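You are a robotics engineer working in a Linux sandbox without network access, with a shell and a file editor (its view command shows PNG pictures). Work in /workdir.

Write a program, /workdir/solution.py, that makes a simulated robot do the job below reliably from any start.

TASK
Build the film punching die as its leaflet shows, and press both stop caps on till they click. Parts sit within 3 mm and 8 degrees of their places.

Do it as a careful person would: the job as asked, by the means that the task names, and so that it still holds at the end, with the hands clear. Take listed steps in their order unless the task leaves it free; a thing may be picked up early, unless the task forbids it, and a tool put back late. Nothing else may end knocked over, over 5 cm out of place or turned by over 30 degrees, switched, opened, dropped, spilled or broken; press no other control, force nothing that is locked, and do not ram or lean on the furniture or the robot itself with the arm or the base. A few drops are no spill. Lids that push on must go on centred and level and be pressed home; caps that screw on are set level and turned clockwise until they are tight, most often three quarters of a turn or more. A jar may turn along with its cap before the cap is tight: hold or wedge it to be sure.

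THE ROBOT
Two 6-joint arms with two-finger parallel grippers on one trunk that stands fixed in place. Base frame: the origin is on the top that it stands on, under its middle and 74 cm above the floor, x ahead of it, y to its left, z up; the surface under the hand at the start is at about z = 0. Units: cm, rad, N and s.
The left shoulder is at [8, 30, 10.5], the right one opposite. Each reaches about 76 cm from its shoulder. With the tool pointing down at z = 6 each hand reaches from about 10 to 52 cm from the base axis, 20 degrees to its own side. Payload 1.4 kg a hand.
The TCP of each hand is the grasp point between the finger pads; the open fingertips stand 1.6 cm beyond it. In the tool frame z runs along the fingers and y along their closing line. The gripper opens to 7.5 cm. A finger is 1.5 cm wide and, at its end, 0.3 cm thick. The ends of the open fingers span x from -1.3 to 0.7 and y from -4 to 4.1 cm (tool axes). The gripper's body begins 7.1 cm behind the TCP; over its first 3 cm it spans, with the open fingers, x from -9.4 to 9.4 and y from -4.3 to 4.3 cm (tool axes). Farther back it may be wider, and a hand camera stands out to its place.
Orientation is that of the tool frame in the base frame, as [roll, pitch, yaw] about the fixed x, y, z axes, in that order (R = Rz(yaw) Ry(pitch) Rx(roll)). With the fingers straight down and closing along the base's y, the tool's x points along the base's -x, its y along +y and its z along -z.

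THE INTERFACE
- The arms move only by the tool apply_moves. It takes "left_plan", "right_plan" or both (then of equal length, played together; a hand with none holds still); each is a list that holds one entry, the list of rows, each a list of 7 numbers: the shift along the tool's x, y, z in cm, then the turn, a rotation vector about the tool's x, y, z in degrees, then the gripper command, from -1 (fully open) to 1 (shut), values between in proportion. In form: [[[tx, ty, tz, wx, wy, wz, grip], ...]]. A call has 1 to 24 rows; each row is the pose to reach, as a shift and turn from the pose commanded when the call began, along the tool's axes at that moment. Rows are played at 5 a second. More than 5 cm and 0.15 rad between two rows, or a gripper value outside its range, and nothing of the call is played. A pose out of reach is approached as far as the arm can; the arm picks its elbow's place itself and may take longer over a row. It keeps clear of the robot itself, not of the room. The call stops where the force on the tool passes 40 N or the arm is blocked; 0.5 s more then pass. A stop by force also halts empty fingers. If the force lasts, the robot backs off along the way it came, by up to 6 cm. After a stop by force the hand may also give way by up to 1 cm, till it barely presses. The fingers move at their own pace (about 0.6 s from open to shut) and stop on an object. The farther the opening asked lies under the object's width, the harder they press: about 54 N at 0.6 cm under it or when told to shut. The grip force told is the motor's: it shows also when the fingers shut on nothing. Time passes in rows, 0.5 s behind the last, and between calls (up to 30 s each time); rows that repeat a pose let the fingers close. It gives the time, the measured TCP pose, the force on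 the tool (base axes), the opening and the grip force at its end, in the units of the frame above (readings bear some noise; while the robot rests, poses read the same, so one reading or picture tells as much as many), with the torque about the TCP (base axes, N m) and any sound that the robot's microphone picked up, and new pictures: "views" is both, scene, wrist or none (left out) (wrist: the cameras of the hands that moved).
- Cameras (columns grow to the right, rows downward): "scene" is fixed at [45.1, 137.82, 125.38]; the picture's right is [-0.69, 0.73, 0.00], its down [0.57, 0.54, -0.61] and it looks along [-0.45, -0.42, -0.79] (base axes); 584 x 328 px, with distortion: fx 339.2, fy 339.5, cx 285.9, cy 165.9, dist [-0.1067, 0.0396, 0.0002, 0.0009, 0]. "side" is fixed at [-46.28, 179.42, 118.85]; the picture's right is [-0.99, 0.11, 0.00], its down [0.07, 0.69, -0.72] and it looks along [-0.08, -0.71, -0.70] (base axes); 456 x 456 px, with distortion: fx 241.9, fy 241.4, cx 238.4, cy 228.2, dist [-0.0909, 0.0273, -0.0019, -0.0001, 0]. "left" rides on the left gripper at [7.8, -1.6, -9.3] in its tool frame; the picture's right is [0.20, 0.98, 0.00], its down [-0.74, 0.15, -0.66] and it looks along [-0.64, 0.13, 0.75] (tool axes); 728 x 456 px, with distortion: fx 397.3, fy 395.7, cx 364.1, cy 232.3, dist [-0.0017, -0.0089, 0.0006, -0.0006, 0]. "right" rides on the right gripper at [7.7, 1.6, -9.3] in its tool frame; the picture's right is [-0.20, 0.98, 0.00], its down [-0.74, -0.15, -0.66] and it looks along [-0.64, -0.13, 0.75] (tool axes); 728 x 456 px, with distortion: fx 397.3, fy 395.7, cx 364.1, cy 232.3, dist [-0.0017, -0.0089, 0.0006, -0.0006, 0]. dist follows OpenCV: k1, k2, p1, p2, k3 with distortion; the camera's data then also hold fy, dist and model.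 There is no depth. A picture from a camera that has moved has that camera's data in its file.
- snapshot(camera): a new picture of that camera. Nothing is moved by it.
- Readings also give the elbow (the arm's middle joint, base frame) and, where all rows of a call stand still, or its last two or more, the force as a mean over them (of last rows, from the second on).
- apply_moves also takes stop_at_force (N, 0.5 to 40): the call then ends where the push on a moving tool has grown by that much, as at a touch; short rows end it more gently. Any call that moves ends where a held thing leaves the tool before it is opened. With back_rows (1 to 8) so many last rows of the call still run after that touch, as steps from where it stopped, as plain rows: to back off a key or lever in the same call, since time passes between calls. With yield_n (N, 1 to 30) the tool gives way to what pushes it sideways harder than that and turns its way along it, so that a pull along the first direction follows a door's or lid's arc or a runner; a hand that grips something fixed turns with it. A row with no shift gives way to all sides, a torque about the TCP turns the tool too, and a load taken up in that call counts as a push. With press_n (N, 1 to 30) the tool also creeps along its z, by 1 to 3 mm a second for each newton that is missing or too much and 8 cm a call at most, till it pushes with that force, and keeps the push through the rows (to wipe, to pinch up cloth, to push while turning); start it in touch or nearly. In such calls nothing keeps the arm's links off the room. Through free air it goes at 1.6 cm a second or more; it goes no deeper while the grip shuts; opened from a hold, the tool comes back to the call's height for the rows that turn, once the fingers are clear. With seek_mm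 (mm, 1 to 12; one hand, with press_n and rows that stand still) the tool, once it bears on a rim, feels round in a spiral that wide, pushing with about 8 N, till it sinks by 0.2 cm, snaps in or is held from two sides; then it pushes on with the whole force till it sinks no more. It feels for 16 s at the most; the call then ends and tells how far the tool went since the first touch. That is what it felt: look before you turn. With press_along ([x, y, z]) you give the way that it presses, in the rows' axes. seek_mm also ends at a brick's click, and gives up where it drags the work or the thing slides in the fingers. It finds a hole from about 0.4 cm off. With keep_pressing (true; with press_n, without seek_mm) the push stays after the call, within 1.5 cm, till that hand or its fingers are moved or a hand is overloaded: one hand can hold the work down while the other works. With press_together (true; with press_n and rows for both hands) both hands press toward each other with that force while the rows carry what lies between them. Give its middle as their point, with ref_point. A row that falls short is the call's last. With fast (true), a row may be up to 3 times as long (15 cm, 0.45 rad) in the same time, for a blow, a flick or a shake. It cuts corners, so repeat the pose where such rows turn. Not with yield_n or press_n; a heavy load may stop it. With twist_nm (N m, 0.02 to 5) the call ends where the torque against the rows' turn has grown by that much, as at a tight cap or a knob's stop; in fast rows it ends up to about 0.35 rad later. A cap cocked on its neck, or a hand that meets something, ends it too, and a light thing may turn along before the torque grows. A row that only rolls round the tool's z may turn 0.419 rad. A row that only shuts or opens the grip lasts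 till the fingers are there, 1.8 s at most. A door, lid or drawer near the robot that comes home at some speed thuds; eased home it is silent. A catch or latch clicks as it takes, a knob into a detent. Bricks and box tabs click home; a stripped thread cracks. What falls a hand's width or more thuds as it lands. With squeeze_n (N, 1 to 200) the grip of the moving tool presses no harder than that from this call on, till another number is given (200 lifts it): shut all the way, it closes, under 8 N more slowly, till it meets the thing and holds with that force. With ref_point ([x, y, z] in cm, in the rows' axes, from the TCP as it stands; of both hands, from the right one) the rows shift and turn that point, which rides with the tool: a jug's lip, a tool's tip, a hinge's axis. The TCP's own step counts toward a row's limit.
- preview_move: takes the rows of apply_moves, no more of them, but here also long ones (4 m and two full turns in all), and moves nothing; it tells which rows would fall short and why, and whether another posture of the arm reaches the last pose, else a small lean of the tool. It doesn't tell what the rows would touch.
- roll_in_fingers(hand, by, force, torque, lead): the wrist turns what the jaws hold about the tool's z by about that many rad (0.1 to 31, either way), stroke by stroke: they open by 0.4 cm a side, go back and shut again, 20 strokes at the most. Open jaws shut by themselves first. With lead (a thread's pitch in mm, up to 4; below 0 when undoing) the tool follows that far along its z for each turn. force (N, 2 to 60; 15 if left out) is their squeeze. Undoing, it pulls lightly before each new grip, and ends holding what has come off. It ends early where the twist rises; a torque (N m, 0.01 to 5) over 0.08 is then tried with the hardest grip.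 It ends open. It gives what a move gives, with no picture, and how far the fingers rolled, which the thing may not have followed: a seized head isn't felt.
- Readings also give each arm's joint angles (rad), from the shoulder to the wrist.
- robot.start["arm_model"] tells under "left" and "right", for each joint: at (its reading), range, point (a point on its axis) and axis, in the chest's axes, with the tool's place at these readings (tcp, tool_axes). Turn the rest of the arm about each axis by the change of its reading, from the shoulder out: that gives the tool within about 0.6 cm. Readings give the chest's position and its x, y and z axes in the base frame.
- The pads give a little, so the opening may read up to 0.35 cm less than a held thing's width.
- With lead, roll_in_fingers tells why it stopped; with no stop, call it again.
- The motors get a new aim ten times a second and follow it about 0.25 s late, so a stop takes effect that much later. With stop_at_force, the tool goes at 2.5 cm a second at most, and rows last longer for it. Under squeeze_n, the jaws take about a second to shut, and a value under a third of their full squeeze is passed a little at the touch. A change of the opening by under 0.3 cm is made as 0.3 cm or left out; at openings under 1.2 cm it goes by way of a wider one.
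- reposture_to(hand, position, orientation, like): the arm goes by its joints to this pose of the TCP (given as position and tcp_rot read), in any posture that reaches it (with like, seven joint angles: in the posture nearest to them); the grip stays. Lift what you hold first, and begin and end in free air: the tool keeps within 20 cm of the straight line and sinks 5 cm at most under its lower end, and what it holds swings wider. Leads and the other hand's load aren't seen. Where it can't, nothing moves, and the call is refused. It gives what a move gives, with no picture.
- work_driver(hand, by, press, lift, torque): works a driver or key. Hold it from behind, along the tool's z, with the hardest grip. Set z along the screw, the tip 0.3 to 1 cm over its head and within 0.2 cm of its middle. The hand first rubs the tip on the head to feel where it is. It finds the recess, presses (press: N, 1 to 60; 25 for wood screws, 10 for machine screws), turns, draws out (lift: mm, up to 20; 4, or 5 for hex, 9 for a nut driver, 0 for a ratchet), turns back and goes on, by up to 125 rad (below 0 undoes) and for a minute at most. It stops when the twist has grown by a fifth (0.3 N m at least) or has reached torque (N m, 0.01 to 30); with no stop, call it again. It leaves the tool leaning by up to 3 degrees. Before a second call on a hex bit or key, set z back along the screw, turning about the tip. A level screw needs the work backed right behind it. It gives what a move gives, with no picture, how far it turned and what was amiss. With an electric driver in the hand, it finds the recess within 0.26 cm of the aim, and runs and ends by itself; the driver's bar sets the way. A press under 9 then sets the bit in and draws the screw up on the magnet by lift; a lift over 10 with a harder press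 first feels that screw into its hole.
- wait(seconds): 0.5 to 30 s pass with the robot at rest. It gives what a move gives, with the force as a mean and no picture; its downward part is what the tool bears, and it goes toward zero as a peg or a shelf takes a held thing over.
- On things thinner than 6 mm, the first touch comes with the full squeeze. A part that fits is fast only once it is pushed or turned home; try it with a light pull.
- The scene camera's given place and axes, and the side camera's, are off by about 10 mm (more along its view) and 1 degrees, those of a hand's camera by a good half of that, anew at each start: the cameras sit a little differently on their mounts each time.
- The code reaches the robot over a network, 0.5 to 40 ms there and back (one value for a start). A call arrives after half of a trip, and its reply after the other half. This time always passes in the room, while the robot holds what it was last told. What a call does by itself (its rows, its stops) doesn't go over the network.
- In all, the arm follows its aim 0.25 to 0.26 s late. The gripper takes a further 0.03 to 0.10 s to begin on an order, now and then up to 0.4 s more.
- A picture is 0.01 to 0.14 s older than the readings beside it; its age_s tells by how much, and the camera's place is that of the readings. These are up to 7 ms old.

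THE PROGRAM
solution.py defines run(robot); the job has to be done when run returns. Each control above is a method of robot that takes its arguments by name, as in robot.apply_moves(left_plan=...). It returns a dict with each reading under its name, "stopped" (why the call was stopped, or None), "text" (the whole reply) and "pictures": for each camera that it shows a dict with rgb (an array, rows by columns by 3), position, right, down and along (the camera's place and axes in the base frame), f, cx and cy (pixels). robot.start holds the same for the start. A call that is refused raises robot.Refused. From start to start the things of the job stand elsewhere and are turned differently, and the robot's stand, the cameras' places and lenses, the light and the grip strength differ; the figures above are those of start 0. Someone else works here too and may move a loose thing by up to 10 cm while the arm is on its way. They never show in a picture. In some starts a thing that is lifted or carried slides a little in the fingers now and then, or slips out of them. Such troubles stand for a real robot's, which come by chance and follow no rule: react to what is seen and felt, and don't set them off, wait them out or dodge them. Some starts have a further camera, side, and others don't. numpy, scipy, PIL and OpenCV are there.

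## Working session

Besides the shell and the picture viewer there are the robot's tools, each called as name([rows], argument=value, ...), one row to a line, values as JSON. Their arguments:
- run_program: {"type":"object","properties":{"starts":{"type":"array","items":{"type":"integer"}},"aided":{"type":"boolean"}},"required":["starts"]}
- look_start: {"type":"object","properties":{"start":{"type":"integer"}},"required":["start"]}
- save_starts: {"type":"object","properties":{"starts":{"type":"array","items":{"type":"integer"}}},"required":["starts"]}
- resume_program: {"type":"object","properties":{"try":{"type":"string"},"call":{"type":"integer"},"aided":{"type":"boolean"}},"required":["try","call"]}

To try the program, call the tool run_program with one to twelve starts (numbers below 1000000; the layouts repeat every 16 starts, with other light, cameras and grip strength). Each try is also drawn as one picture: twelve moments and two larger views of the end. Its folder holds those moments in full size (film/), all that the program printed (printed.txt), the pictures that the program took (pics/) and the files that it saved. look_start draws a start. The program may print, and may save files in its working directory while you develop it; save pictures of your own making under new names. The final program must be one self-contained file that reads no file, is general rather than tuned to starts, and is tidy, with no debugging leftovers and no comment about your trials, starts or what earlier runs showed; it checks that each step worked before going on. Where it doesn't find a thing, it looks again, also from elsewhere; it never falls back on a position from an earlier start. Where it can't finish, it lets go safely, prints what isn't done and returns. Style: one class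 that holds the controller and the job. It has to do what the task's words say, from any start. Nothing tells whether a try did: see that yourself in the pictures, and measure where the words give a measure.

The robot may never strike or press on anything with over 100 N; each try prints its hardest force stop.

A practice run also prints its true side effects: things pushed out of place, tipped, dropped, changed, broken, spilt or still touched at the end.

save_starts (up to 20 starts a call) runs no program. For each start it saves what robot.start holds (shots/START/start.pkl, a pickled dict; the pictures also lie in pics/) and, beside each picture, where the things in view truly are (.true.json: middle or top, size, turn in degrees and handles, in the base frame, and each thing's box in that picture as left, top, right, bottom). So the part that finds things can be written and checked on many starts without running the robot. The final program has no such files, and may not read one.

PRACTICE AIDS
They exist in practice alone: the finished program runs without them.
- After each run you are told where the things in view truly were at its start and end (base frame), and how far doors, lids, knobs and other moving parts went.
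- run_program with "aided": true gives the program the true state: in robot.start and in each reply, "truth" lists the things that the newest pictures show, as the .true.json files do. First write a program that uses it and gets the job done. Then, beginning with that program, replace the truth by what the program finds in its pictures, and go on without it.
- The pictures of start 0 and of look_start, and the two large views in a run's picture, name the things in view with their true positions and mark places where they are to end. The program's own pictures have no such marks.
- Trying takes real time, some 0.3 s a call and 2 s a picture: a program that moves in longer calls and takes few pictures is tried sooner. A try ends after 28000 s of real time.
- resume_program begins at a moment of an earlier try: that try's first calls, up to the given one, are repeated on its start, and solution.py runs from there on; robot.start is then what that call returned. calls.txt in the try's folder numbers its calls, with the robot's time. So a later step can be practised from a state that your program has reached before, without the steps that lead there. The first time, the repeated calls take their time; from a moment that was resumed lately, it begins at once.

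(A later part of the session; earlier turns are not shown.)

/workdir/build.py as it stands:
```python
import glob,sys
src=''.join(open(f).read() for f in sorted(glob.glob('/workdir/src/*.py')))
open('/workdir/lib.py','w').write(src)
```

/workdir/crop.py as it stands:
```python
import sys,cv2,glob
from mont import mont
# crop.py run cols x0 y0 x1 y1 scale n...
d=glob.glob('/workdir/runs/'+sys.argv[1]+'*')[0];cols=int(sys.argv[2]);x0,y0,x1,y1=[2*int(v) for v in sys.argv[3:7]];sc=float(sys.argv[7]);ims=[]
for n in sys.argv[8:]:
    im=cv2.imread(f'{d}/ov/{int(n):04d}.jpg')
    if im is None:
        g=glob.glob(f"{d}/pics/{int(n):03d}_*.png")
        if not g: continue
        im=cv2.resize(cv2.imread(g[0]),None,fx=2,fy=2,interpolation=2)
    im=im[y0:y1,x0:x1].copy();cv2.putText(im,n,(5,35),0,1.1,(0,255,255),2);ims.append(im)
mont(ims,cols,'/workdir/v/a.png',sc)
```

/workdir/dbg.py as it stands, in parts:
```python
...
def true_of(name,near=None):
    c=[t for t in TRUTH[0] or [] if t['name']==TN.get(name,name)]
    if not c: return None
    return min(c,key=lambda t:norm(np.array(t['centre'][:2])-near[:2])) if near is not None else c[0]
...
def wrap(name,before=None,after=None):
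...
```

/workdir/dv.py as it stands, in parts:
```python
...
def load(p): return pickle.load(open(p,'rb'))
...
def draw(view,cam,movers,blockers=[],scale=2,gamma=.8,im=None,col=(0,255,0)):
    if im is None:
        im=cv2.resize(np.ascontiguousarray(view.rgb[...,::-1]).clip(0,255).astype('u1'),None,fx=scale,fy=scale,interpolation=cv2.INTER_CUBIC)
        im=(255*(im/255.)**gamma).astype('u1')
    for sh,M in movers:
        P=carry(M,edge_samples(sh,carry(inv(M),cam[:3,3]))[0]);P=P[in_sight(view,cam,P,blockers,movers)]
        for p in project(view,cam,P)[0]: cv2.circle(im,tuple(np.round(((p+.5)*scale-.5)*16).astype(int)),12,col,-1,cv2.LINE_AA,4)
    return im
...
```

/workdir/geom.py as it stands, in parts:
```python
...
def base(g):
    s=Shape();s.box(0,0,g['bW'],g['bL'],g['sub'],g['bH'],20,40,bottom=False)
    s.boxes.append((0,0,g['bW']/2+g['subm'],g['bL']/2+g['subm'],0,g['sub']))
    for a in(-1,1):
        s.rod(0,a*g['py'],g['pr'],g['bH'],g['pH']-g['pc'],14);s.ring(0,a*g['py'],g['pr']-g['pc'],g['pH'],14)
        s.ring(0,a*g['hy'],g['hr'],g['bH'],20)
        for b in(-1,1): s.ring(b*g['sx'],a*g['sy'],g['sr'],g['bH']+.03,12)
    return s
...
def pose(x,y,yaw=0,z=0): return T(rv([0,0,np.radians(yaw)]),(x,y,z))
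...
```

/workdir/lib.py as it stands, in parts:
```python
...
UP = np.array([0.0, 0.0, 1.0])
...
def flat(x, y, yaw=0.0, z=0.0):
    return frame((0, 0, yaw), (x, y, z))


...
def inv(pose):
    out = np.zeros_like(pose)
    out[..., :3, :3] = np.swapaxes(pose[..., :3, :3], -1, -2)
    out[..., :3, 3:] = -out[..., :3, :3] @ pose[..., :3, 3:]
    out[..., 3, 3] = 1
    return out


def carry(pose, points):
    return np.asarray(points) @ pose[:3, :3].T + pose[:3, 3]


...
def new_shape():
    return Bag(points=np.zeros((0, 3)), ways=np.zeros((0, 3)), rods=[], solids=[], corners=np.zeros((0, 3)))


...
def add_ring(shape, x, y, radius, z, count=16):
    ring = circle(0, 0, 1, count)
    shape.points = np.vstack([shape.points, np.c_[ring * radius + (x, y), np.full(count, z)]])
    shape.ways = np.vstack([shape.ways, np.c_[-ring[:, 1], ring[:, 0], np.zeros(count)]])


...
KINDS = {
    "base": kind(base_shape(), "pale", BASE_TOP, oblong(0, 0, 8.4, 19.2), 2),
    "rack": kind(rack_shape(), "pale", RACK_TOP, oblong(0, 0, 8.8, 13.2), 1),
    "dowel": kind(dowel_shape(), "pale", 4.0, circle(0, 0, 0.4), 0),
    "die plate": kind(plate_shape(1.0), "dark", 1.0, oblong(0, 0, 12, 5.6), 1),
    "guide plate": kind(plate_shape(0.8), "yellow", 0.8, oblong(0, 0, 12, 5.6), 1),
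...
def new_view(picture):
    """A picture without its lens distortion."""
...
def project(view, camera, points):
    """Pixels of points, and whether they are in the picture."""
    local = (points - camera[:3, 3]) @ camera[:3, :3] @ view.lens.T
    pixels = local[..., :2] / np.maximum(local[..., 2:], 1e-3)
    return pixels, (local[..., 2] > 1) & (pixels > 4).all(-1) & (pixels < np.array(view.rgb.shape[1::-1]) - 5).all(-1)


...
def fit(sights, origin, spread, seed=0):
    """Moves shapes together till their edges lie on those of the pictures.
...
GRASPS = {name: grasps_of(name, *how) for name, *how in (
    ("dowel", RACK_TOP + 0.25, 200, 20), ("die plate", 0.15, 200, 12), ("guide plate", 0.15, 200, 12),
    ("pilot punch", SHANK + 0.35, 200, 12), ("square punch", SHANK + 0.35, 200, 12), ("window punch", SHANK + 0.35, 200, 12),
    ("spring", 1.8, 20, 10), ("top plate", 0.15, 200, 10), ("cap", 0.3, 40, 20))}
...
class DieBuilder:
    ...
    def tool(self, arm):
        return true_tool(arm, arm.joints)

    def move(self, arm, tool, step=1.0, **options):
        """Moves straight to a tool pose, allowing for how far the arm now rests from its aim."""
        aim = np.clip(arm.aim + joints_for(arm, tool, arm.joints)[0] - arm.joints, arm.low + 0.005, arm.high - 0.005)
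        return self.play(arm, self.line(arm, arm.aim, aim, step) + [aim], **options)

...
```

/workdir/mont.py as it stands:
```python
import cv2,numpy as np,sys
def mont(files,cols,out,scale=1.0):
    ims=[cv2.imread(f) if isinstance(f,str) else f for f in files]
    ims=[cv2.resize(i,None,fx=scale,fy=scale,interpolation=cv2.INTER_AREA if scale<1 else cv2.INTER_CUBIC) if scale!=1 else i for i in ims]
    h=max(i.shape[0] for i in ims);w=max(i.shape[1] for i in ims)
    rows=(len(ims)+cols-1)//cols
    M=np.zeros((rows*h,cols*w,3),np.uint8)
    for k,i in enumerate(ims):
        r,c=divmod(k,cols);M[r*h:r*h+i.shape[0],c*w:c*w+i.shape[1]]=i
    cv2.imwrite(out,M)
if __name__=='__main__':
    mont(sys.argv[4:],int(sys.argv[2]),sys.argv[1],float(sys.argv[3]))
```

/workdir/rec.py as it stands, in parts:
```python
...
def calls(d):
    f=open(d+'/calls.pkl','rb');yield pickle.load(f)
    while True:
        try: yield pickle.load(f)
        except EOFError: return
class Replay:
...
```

View /workdir/v/a.png

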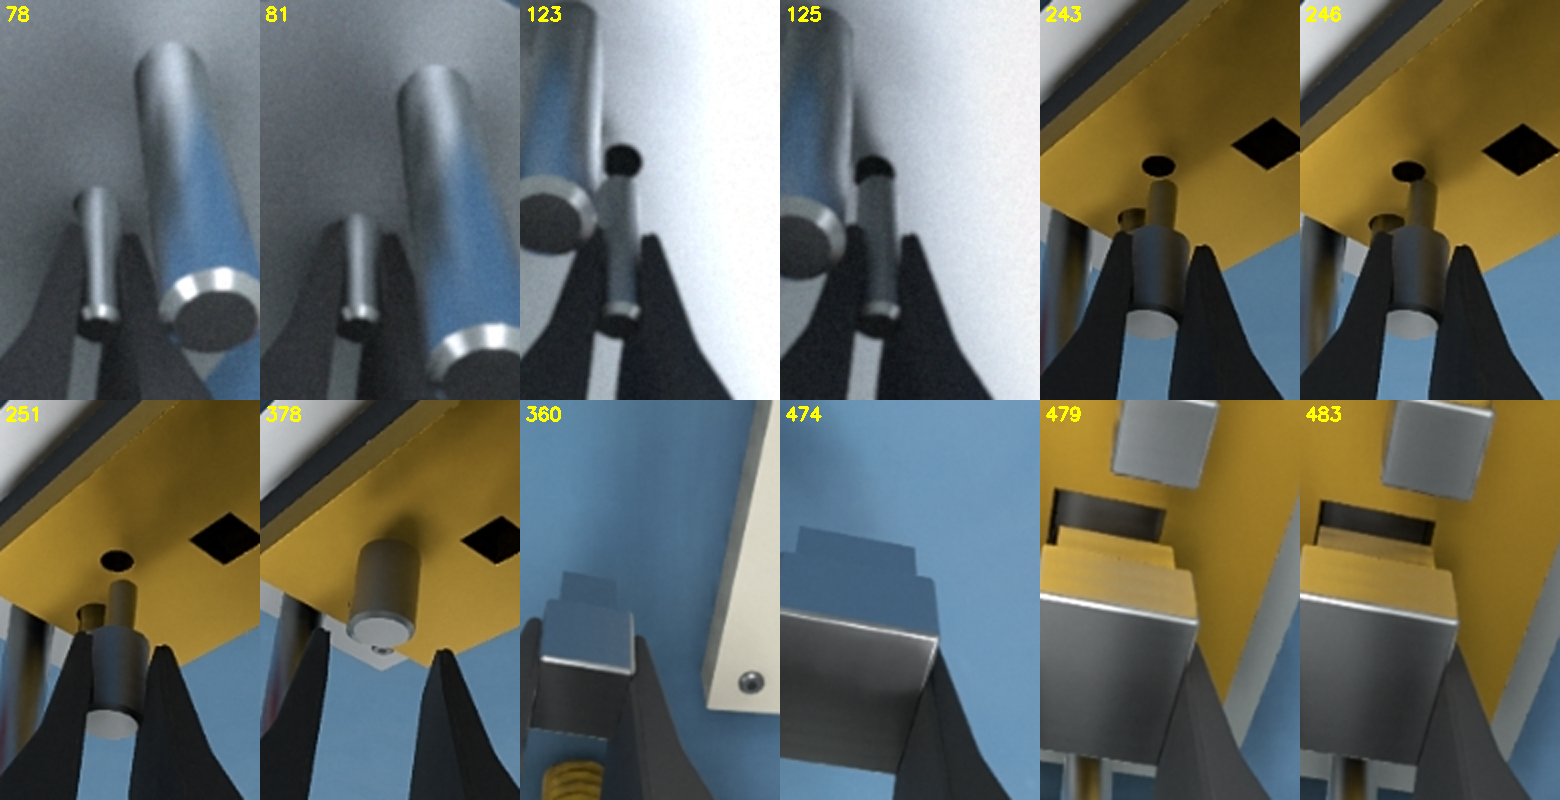

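```bash
cd /workdir && cat >> dbg.py <<'EOF'
CASES=[]
def true_pose(B,name,near):
    """true pose of a part in the program's frame (upright parts: place only), by way of the base"""
    off=OFF[int(os.getcwd().split('start')[-1].split('_')[0])%16];real=flat(27.5,40.5+off)
    t=true_of(name,carry(real@inv(B.base.pose),near))
    return None if t is None else (carry(B.base.pose@inv(real),t['centre']),t)
OFF=[0,-30,-10,-30,-40,0,-20,-40,-40,-40,-10,-30,-10,-30,-40,-30]
def case(kind,B,v,**k):
    CASES.append(dict(kind=kind,n=ROB[0].n,hand=v.hand,mount=B.arms[v.hand].mount,tool=v.tool,opening=v.opening,joints=v.joints,**k))
def _c_off(s,r,v,goal,*a):
    A=s.arms[v.hand];case('hold',s,v,name=A.held.name,first=A.first,hold=A.hold,grasp=GRASPS[A.held.name].poses[A.grasp],true=true_pose(s,A.held.name,(v.tool@A.hold)[:3,3]),off=r)
wrap('offset',None,_c_off)
def _c_see(s,v):
    A=s.arms[v.hand]
    if getattr(A,'first_of',None) is not A.width or not hasattr(A,'first'): A.first,A.first_of=A.taken,A.width
wrap('see_hold',_c_see)
LASTV=[None]
wrap('look',None,lambda s,v,arm:LASTV.__setitem__(0,v))
def _c_h(s,r,arm,th):
    case('seated',s,LASTV[0],name=th.name,pose=th.pose,true=true_pose(s,th.name,th.pose[:3,3]),things=[(t.name,t.pose) for t in s.things if t is not th and t.state not in('lost','held')],r=r)
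wrap('height_over_seat',None,_c_h)
_go=go
def go(*a,**k):
    try: _go(*a,**k)
    finally: pickle.dump(CASES,open('cases.pkl','wb'))
EOF
cat > replay.py <<'EOF'
import sys,os; sys.path.insert(0,'/workdir')
d=sys.argv[1];os.makedirs('/tmp/rp/'+d,exist_ok=True);os.chdir('/tmp/rp/'+d)
import dbg,rec
from dbg import *
class R(Replay):
    def __init__(s,d): Replay.__init__(s,d);s.last={};s.time=0
    def __getattr__(s,name):
        f=Replay.__getattr__(s,name)
        def call(**k):
            r=f(**k);s.last=r;s.time=r.get('time_s',s.time);return r
        return call
dbg.Recorder=lambda r:r;dbg.draw=lambda *a,**k:np.zeros((8,8,3),'u1')
try: go(R('/workdir/runs/'+d),most=99)
except End as e: print(e)
print(d,ROB[0].n,len(CASES));os.system(f'cp cases.pkl /workdir/runs/{d}/cases.pkl')
EOF
export OMP_NUM_THREADS=1 OPENBLAS_NUM_THREADS=1; time (ls runs | grep ^021 | xargs -P2 -n1 python3 replay.py)
```

```text
Trying again: the top plate slipped out of the fingers.
Trying again: the fingers do not get down beside the top plate.
Trying again: the fingers do not get down beside the cap.
The die is built and both caps have clicked.
021_start11 658 76
Trying again: the arm was stopped on its way.
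The die is built and both caps have clicked.
021_start0 824 100
Trying again: the dowel is not on its seat.
The dowel is nowhere to be seen.
Not done: dowel, die plate, guide plate, pilot punch, square punch, window punch, spring, spring, top plate, cap, cap
021_start2 235 16
Trying again: the pilot punch is not on its seat.
Trying again: the pilot punch is not where it was seen.
The pilot punch is nowhere to be seen.
Not done: pilot punch, square punch, window punch, spring, spring, top plate, cap, cap
021_start5 476 63
real	0m59.680s
user	1m41.564s
sys	0m2.196s
```

```bash
cd /workdir && cat >> dv.py <<'EOF'
def cases(pat,want=lambda c:True):
    out=[]
    for d in sorted(glob.glob('/workdir/runs/'+pat)):
        if not os.path.exists(d+'/cases.pkl'): continue
        C={}
        for c in load(d+'/cases.pkl'):
            if want(c): C.setdefault(c['n'],[]).append(c)
        if not C: continue
        for n,c in enumerate(calls(d)):
            for k in C.get(n,()):
                k=Bag(**k);k.run=d.split('/')[-1];k.pic=c[2]['pictures'][k.hand];out.append(k)
    return out
def centre_of(name): return {'dowel':2,'spring':1.9,'cap':.9,'die plate':.5,'guide plate':.4,'top plate':.6}.get(name,1.7)
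def zoom(v,cam,p,movers,half=30,scale=5,bl=[]):
    c=project(v,cam,np.array([p]))[0][0].astype(int);im=draw(v,cam,movers,bl,scale=scale);im=cv2.copyMakeBorder(im,*[half*scale]*4,0)
    return im[c[1]*scale:(c[1]+2*half)*scale,c[0]*scale:(c[0]+2*half)*scale].copy()
EOF
cat > t.py <<'EOF'
from dv import *
def top(rings):
    s=new_shape()
    for r,z in rings: add_ring(s,0,0,r,z,24)
    return s
ims=[]
for name,S in (('pilot punch',top([(.53,3.3),(.65,3.18)])),('dowel',top([(.28,4),(.4,3.88)]))):
    C=cases('021*',lambda c:c['name']==name)
    seen=set()
    for c in C:
        key=(c.run,c.kind)
        if key in seen: continue
        seen.add(key);v=new_view(c.pic);pose=c.first if c.kind=='hold' else inv(c.tool)@c.pose
        f=fit([(v,c.mount,[(S,pose)],[])],pose,np.array([.06,.06,.01,.001,.001,.001]));pose=f.move@pose
        print(name,key,f.x[:3],f.share)
        ims.append(zoom(v,c.mount,carry(pose,UP*KINDS[name].top),[(S,pose)],30,4))
mont(ims,7,'v/a.png',1)
EOF
python3 t.py
```

```text
pilot punch ('021_start0', 'hold') [-0.02  0.03  0.  ] 0.8802459430996382
pilot punch ('021_start0', 'seated') [-0.    0.02  0.  ] 0.9131122353636515
pilot punch ('021_start11', 'hold') [-0.01 -0.06  0.  ] 0.773934489240089
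pilot punch ('021_start11', 'seated') [-0.   -0.03  0.  ] 0.9395962316380202
pilot punch ('021_start5', 'hold') [0.04 0.   0.  ] 0.7107078374319399
pilot punch ('021_start5', 'seated') [-0.03  0.09 -0.  ] 0.3202856726708769
dowel ('021_start0', 'hold') [0.06 0.02 0.  ] 0.8898486023694411
dowel ('021_start0', 'seated') [ 0.02 -0.01 -0.  ] 0.9142643473824986
dowel ('021_start11', 'hold') [ 0.01 -0.05 -0.  ] 0.8370441417032494
dowel ('021_start11', 'seated') [-0.02 -0.05 -0.  ] 0.8991005609864878
dowel ('021_start2', 'hold') [ 0.    0.02 -0.  ] 0.6708115337617685
dowel ('021_start2', 'seated') [-0.01 -0.   -0.  ] 0.7923601571352754
dowel ('021_start5', 'hold') [0.11 0.05 0.  ] 0.8375525659810522
dowel ('021_start5', 'seated') [ 0.03 -0.04 -0.  ] 0.9452621195785117
```

View /workdir/v/a.png

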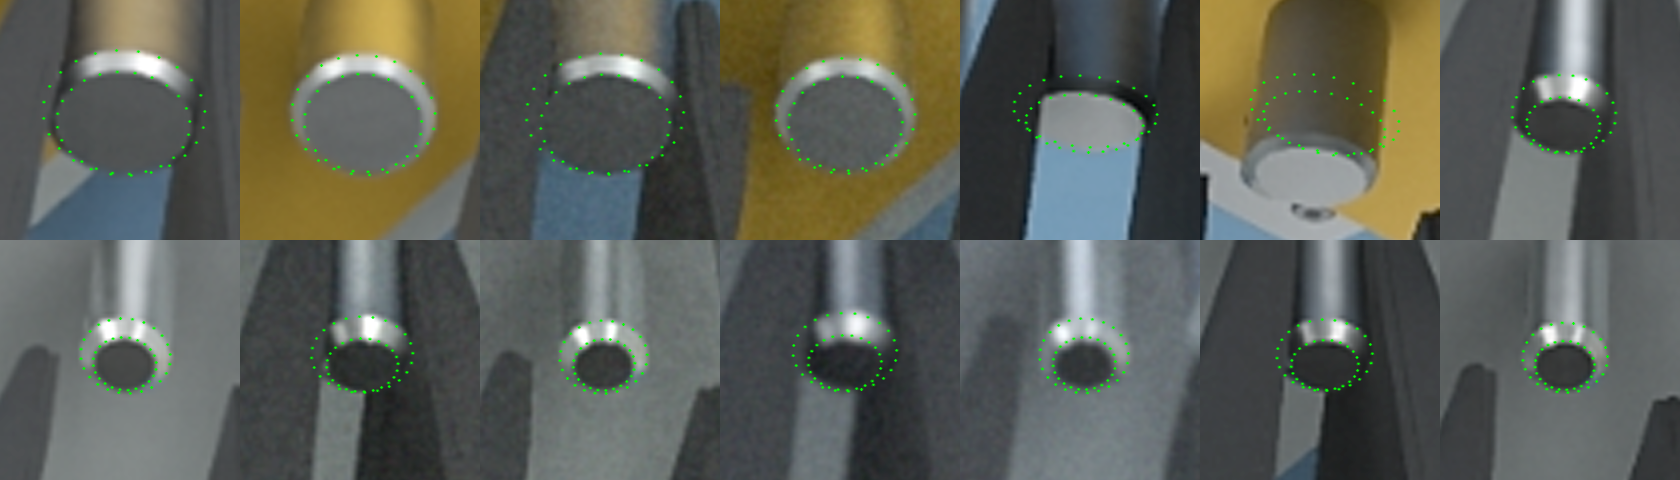

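```bash
cd /workdir && grep -E "^\[(239|243|246|251|255|262|341|357|371|375|378)\]    fit" runs/021_start5/log.txt | grep -v pilot; python3 crop.py 021_start5 2 0 0 728 456 0.5 239 378 2>/dev/null
```

```text
[239]    fit base (-0.13 0.03 0.03|0.4 0.4 -0.1) 0.91/235
[243]    fit base (-0.06 -0.00 -0.04|0.1 0.1 -0.1) 0.89/234
[246]    fit base (-0.01 0.04 0.01|0.0 0.1 0.2) 0.87/240
[251]    fit base (-0.01 0.04 -0.02|0.0 -0.0 0.1) 0.89/244
[255]    fit base (-0.02 -0.05 0.05|-0.1 -0.1 -0.0) 0.91/259
[262]    fit base (0.02 -0.05 -0.02|-0.0 -0.0 -0.0) 0.89/268
[341]    fit base (0.03 -0.03 0.01|-0.0 0.1 -0.2) 0.90/265
[357]    fit base (-0.08 0.15 -0.14|0.2 -0.1 -0.3) 0.85/221
[371]    fit base (0.05 0.07 0.19|-0.1 0.2 1.4) 0.48/243
[371]    fit base (0.24 -0.16 0.36|-0.3 -1.7 1.3) 0.45/239
[375]    fit base (0.12 0.12 0.21|-0.0 0.0 1.5) 0.50/242
[375]    fit base (0.20 -0.04 0.31|-0.2 -0.7 1.6) 0.46/241
[378]    fit base (-0.49 0.10 -0.42|-0.1 1.2 1.3) 0.41/243
```

View /workdir/v/a.png

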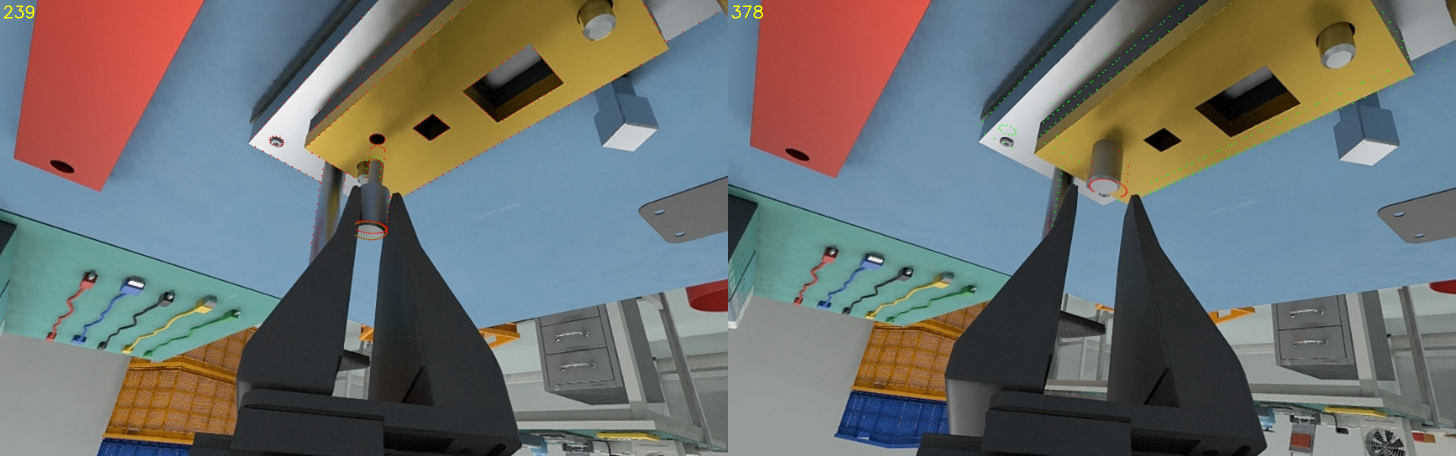

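```bash
cd /workdir; wc -l src/*.py; cat src/a_head.py src/b_shapes.py
```

```text
   73 src/a_head.py
  251 src/b_shapes.py
  189 src/c_vision.py
  133 src/d_arm.py
   45 src/d_grasps.py
  340 src/e_control.py
  157 src/f_plan.py
  311 src/g_job.py
 1499 total
"""Builds the film punching die: dowels, die plate, guide plate, punches, springs, top plate, caps.

All measuring is done with the hand cameras, by fitting the edges of part models to the pictures.
The same fits calibrate the arms, whose readings are some degrees off. Units: cm, rad, N.
"""
import re
from types import SimpleNamespace as Bag

import cv2
import numpy as np
from scipy.optimize import least_squares
from scipy.spatial import ConvexHull
from scipy.spatial.transform import Rotation

HANDS = ("left", "right")
UP = np.array([0.0, 0.0, 1.0])
DEG = np.pi / 180


# ---------------------------------------------------------------- frames

def frame(turn=(0, 0, 0), place=(0, 0, 0)):
    """A 4 x 4 pose from a rotation vector or matrix and a position."""
    pose = np.eye(4)
    turn = np.asarray(turn, float)
    pose[:3, :3] = turn if turn.ndim == 2 else cv2.Rodrigues(turn)[0]
    pose[:3, 3] = place
    return pose


def flat(x, y, yaw=0.0, z=0.0):
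    return frame((0, 0, yaw), (x, y, z))


def shift(x=0.0, y=0.0, z=0.0):
    return frame(place=(x, y, z))


def inv(pose):
    out = np.zeros_like(pose)
    out[..., :3, :3] = np.swapaxes(pose[..., :3, :3], -1, -2)
    out[..., :3, 3:] = -out[..., :3, :3] @ pose[..., :3, 3:]
    out[..., 3, 3] = 1
    return out


def carry(pose, points):
    return np.asarray(points) @ pose[:3, :3].T + pose[:3, 3]


def turn_of(matrix):
    return Rotation.from_matrix(matrix.reshape(-1, 3, 3)).as_rotvec().reshape(matrix.shape[:-1])


def twist(pose):
    """Position and rotation vector of one pose or of many."""
    return np.concatenate([pose[..., :3, 3], turn_of(pose[..., :3, :3])], -1)


def untwist(x):
    return frame(x[3:], x[:3])


def yaw_of(pose):
    return np.arctan2(pose[1, 0], pose[0, 0])


def norm(v):
    return np.linalg.norm(v, axis=-1)


def unit(v):
    return v / (norm(v)[..., None] + 1e-12)


# ---------------------------------------------------------------- shapes
# A shape has sharp edges (sample points and directions), rods (upright cylinders, whose outline
# depends on the eye) and convex solids (half-spaces) that hide things and stand in the way.

def new_shape():
    return Bag(points=np.zeros((0, 3)), ways=np.zeros((0, 3)), rods=[], solids=[], corners=np.zeros((0, 3)))


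def add_line(shape, a, b, gap=0.3):
    a, b = np.array(a, float), np.array(b, float)
    count = max(3, int(norm(b - a) / gap))
    along = np.arange(1, count + 1)[:, None] / (count + 1)
    shape.points = np.vstack([shape.points, a + along * (b - a)])
    shape.ways = np.vstack([shape.ways, np.tile(unit(b - a), (count, 1))])


def oblong(x, y, length, width):
    return np.array([(x + a * length / 2, y + b * width / 2) for a, b in ((-1, -1), (1, -1), (1, 1), (-1, 1))])


def circle(x, y, radius, count=16):
    angle = np.arange(count) * 2 * np.pi / count
    return np.c_[x + radius * np.cos(angle), y + radius * np.sin(angle)]


def add_outline(shape, outline, z, gap=0.25):
    for a, b in zip(outline, np.roll(outline, -1, 0)):
        add_line(shape, (*a, z), (*b, z), gap)


def add_ring(shape, x, y, radius, z, count=16):
    ring = circle(0, 0, 1, count)
    shape.points = np.vstack([shape.points, np.c_[ring * radius + (x, y), np.full(count, z)]])
    shape.ways = np.vstack([shape.ways, np.c_[-ring[:, 1], ring[:, 0], np.zeros(count)]])


def add_solid(shape, corners):
    shape.solids.append(np.unique(ConvexHull(corners).equations.round(6), axis=0))
    shape.corners = np.vstack([shape.corners, corners])


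def add_prism(shape, outline, low, high):
    add_solid(shape, np.array([(x, y, z) for x, y in outline for z in (low, high)]))


def add_block(shape, length, width, low, high, gap, foot=True, posts=False):
    outline = oblong(0, 0, length, width)
    add_prism(shape, outline, low, high)
    add_outline(shape, outline, high, gap)
    if foot:
        add_outline(shape, outline, low, gap * (1 if posts else 2))
    if posts:
        for x, y in outline:
            add_line(shape, (x, y, low), (x, y, high), gap)


def add_rod(shape, x, y, radius, low, high, gap=0.2):
    shape.rods.append((x, y, radius, np.linspace(low, high, max(3, int((high - low) / gap)) + 2)[1:-1]))
    add_prism(shape, circle(x, y, radius), low, high)


BASE_TOP, PILLAR_TOP, PILLAR_Y, DOWEL_Y = 2.2, 8.5, 7.8, 5.0
RACK_TOP, RACK_DOWELS = 1.6, ((-2.6, 2.4), (-2.6, -2.4))
WINDOW_AT, SQUARE_AT, PILOT_AT = (1.95, -0.7), (-1.3, -0.2), (-3.3, 0.9)
PUNCH_TALL, SHANK = 3.3, 1.5


def base_shape():
    shape = new_shape()
    add_block(shape, 8.4, 19.2, 0.6, BASE_TOP, 0.45, foot=False)
    add_prism(shape, oblong(0, 0, 9.0, 19.8), 0, 0.6)
    for side in (-1, 1):
        add_rod(shape, 0, side * PILLAR_Y, 0.6, BASE_TOP, PILLAR_TOP - 0.15, 0.45)
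        add_ring(shape, 0, side * PILLAR_Y, 0.45, PILLAR_TOP)
        add_ring(shape, 0, side * DOWEL_Y, 0.42, BASE_TOP, 20)
        for x in (-3.2, 3.2):
            add_ring(shape, x, side * 8.4, 0.35, BASE_TOP + 0.03, 12)
    return shape


def rack_shape():
    shape = new_shape()
    add_block(shape, 8.8, 13.2, 0, RACK_TOP, 0.45)
    add_outline(shape, oblong(2.4, 4.2, 2.27, 2.66), RACK_TOP)
    add_outline(shape, oblong(2.4, -0.4, 1.16, 1.16), RACK_TOP)
    add_ring(shape, 2.4, -4.4, 0.375, RACK_TOP, 12)
    for y in (-5.6, 5.6):
        add_ring(shape, -3.4, y, 0.35, RACK_TOP + 0.03, 12)
    return shape


def plate_shape(thick):
    shape = new_shape()
    add_block(shape, 12.0, 5.6, 0, thick, 0.4)
    for x in (-DOWEL_Y, DOWEL_Y):
        add_ring(shape, x, 0, 0.43, thick)
    add_outline(shape, oblong(*WINDOW_AT, 2.56, 2.18), thick)
    add_outline(shape, oblong(*SQUARE_AT, 1.06, 1.06), thick, 0.2)
    add_ring(shape, *PILOT_AT, 0.32, thick, 12)
    return shape


def top_plate_shape():
    shape = new_shape()
    add_block(shape, 18.4, 4.8, 0, 1.2, 0.45)
    for x in (-PILLAR_Y, PILLAR_Y):
        add_ring(shape, x, 0, 0.64, 1.2, 24)
    return shape


def dowel_shape():
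    shape = new_shape()
    add_rod(shape, 0, 0, 0.4, 0.12, 3.88)
    add_ring(shape, 0, 0, 0.28, 4.0)
    add_ring(shape, 0, 0, 0.4, 0.12)
    return shape


def block_punch_shape(length, width):
    """Its sides mirror what is round them, so it is mostly the top that counts."""
    shape = new_shape()
    for inset, low, high in ((0, SHANK, PUNCH_TALL), (0.48, 0, SHANK)):
        outline = oblong(0, 0, length - inset, width - inset)
        add_prism(shape, outline, low, high)
        add_outline(shape, outline, low, 0.3 if inset else 0.6)
    add_outline(shape, oblong(0, 0, length - 0.02, width - 0.02), PUNCH_TALL, 0.1)
    return shape


def pilot_shape():
    shape = new_shape()
    add_rod(shape, 0, 0, 0.64, SHANK, PUNCH_TALL - 0.08, 0.5)
    add_rod(shape, 0, 0, 0.28, 0, SHANK, 0.5)
    add_ring(shape, 0, 0, 0.64, PUNCH_TALL - 0.08, 44)
    add_ring(shape, 0, 0, 0.28, 0, 12)
    return shape


def spring_shape():
    shape = new_shape()
    add_rod(shape, 0, 0, 1.05, 0.2, 3.5)
    add_ring(shape, 0, 0, 0.68, 3.6)
    add_ring(shape, 0, 0, 1.07, 3.5, 24)
    add_ring(shape, 0, 0, 1.05, 0.2, 24)
    return shape


def cap_shape():
    shape = new_shape()
    add_rod(shape, 0, 0, 1.0, 0, 1.47)
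    add_prism(shape, circle(0, 0, 0.7), 1.47, 1.8)
    add_ring(shape, 0, 0, 0.7, 1.8, 12)
    add_ring(shape, 0, 0, 0.99, 1.47, 24)
    add_ring(shape, 0, 0, 0.99, 0, 32)
    return shape


# Where the fingertips are seen to end, and where they touch.
TIP, TOUCH = 1.6, 2.0
# Cuts through a finger: height over its tip, front x, back x, thickness.
FINGER = np.array([(0.0, 0.7, -0.8, 0.174), (2.674, 0.728, -3.1, 0.638), (6.0, 0.763, -6.2, 2.012), (8.7, 0.8, -9.4, 3.1)])


def hand_shape(opening):
    """The gripper as something that hides things from its own camera, in the tool frame."""
    shape = new_shape()
    for side in (-1, 1):
        for cuts in (FINGER[:2], FINGER[1:]):
            add_solid(shape, np.array([(x, side * (opening / 2 + y), TIP - h) for h, front, back, thick in cuts
                                       for x in (front, back) for y in (-0.1, thick)]))
    add_prism(shape, oblong(-4.2, 0, 10.6, 14), -10, -6.1)
    return shape


def finger_outline(opening):
    """The edges of the fingers that stand out against the background."""
    shape = new_shape()
    for side in (-1, 1):
        pad = side * opening / 2
        outer = [(front, pad + side * thick, TIP - h) for h, front, _, thick in FINGER]
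        add_line(shape, outer[0], outer[1], 0.15)
        add_line(shape, outer[1], outer[2], 0.25)
        add_line(shape, (0.7, pad, TIP + 0.018), (0.7, pad + side * 0.2, TIP + 0.018))
        if opening > 5:
            add_line(shape, (-1.134, pad, TIP - 0.3), (-3.839, pad + side * 0.017, TIP - 4))
            add_line(shape, (0.6, pad - side * 0.1, TIP), (-0.5, pad - side * 0.1, TIP), 0.2)
    return shape


def edge_samples(shape, eye):
    points, ways = [shape.points], [shape.ways]
    for x, y, radius, heights in shape.rods:
        toward = eye[:2] - (x, y)
        spread = np.arccos(min(1.0, radius / norm(toward)))
        for angle in np.arctan2(toward[1], toward[0]) + np.array([-spread, spread]):
            points.append(np.c_[np.tile((x + radius * np.cos(angle), y + radius * np.sin(angle)), (len(heights), 1)), heights])
            ways.append(np.tile(UP, (len(heights), 1)))
    return np.vstack(points), np.vstack(ways)


def hidden(shape, pose, eye, points, margin=0.06):
    """Which of the points a shape, grown by a margin, hides from the eye."""
    back = inv(pose)
    eye, rays = carry(back, eye), (points - eye) @ pose[:3, :3]
    out = np.zeros(len(points), bool)
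    for planes in shape.solids:
        slope = rays @ planes[:, :3].T
        cross = -(planes[:, :3] @ eye + planes[:, 3] - margin) / np.where(np.abs(slope) < 1e-9, 1e-9, slope)
        enter = np.where(slope <= -1e-9, cross, 0).max(1)
        leave = np.where(slope > -1e-9, cross, 1).min(1)
        out |= np.maximum(enter, 0) < np.minimum(leave, 1)
    return out


def gap_to(shape, pose, points):
    """How far the points lie outside a shape. Heights are known best, so a gap over it counts fourfold."""
    local = carry(inv(pose), points)
    weights = [1 + 3 * (planes[:, :3] @ pose[2, :3] > 0.9) for planes in shape.solids]
    return np.min([((local @ planes[:, :3].T + planes[:, 3]) * weight).max(-1) for planes, weight in zip(shape.solids, weights)], 0)


def hand_points(opening):
    """Points on the fingers and on the underside of the gripper and its camera, in the tool frame."""
    points = [(x, y, -7.1) for x in np.linspace(-9.4, 9.4, 13) for y in np.linspace(-4.3, 4.3, 6)]
    for h in (TIP - TOUCH, 0, 0.5, 1.1, 1.8, 2.7, 3.6, 4.7, 6, 7.3):
        front, back, thick = (np.interp(h, FINGER[:, 0], FINGER[:, k]) for k in (1, 2, 3))
        points += [(x, side * (opening / 2 + y), TIP - h) for x in np.linspace(back, front, 3 + int(h)) for y in (-0.1, thick) for side in (-1, 1)]
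    return np.array(points)


def kind(shape, colour, top, outline, turns):
    """What a thing looks like from above: its colour, the height and outline of its top, and in how
    many turns it looks alike (0: round)."""
    return Bag(shape=shape, colour=colour, top=top, outline=outline, turns=turns)


KINDS = {
    "base": kind(base_shape(), "pale", BASE_TOP, oblong(0, 0, 8.4, 19.2), 2),
    "rack": kind(rack_shape(), "pale", RACK_TOP, oblong(0, 0, 8.8, 13.2), 1),
    "dowel": kind(dowel_shape(), "pale", 4.0, circle(0, 0, 0.4), 0),
    "die plate": kind(plate_shape(1.0), "dark", 1.0, oblong(0, 0, 12, 5.6), 1),
    "guide plate": kind(plate_shape(0.8), "yellow", 0.8, oblong(0, 0, 12, 5.6), 1),
    "pilot punch": kind(pilot_shape(), "pale", PUNCH_TALL, circle(0, 0, 0.65), 0),
    "square punch": kind(block_punch_shape(1.5, 1.5), "pale", PUNCH_TALL, oblong(0, 0, 1.5, 1.5), 4),
    "window punch": kind(block_punch_shape(3.0, 2.6), "pale", PUNCH_TALL, oblong(0, 0, 3.0, 2.6), 2),
    "spring": kind(spring_shape(), "yellow", 3.7, circle(0, 0, 1.05), 0),
    "top plate": kind(top_plate_shape(), "red", 1.2, oblong(0, 0, 18.4, 4.8), 2),
    "cap": kind(cap_shape(), "dark", 1.6, circle(0, 0, 1.0), 0),
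}
```

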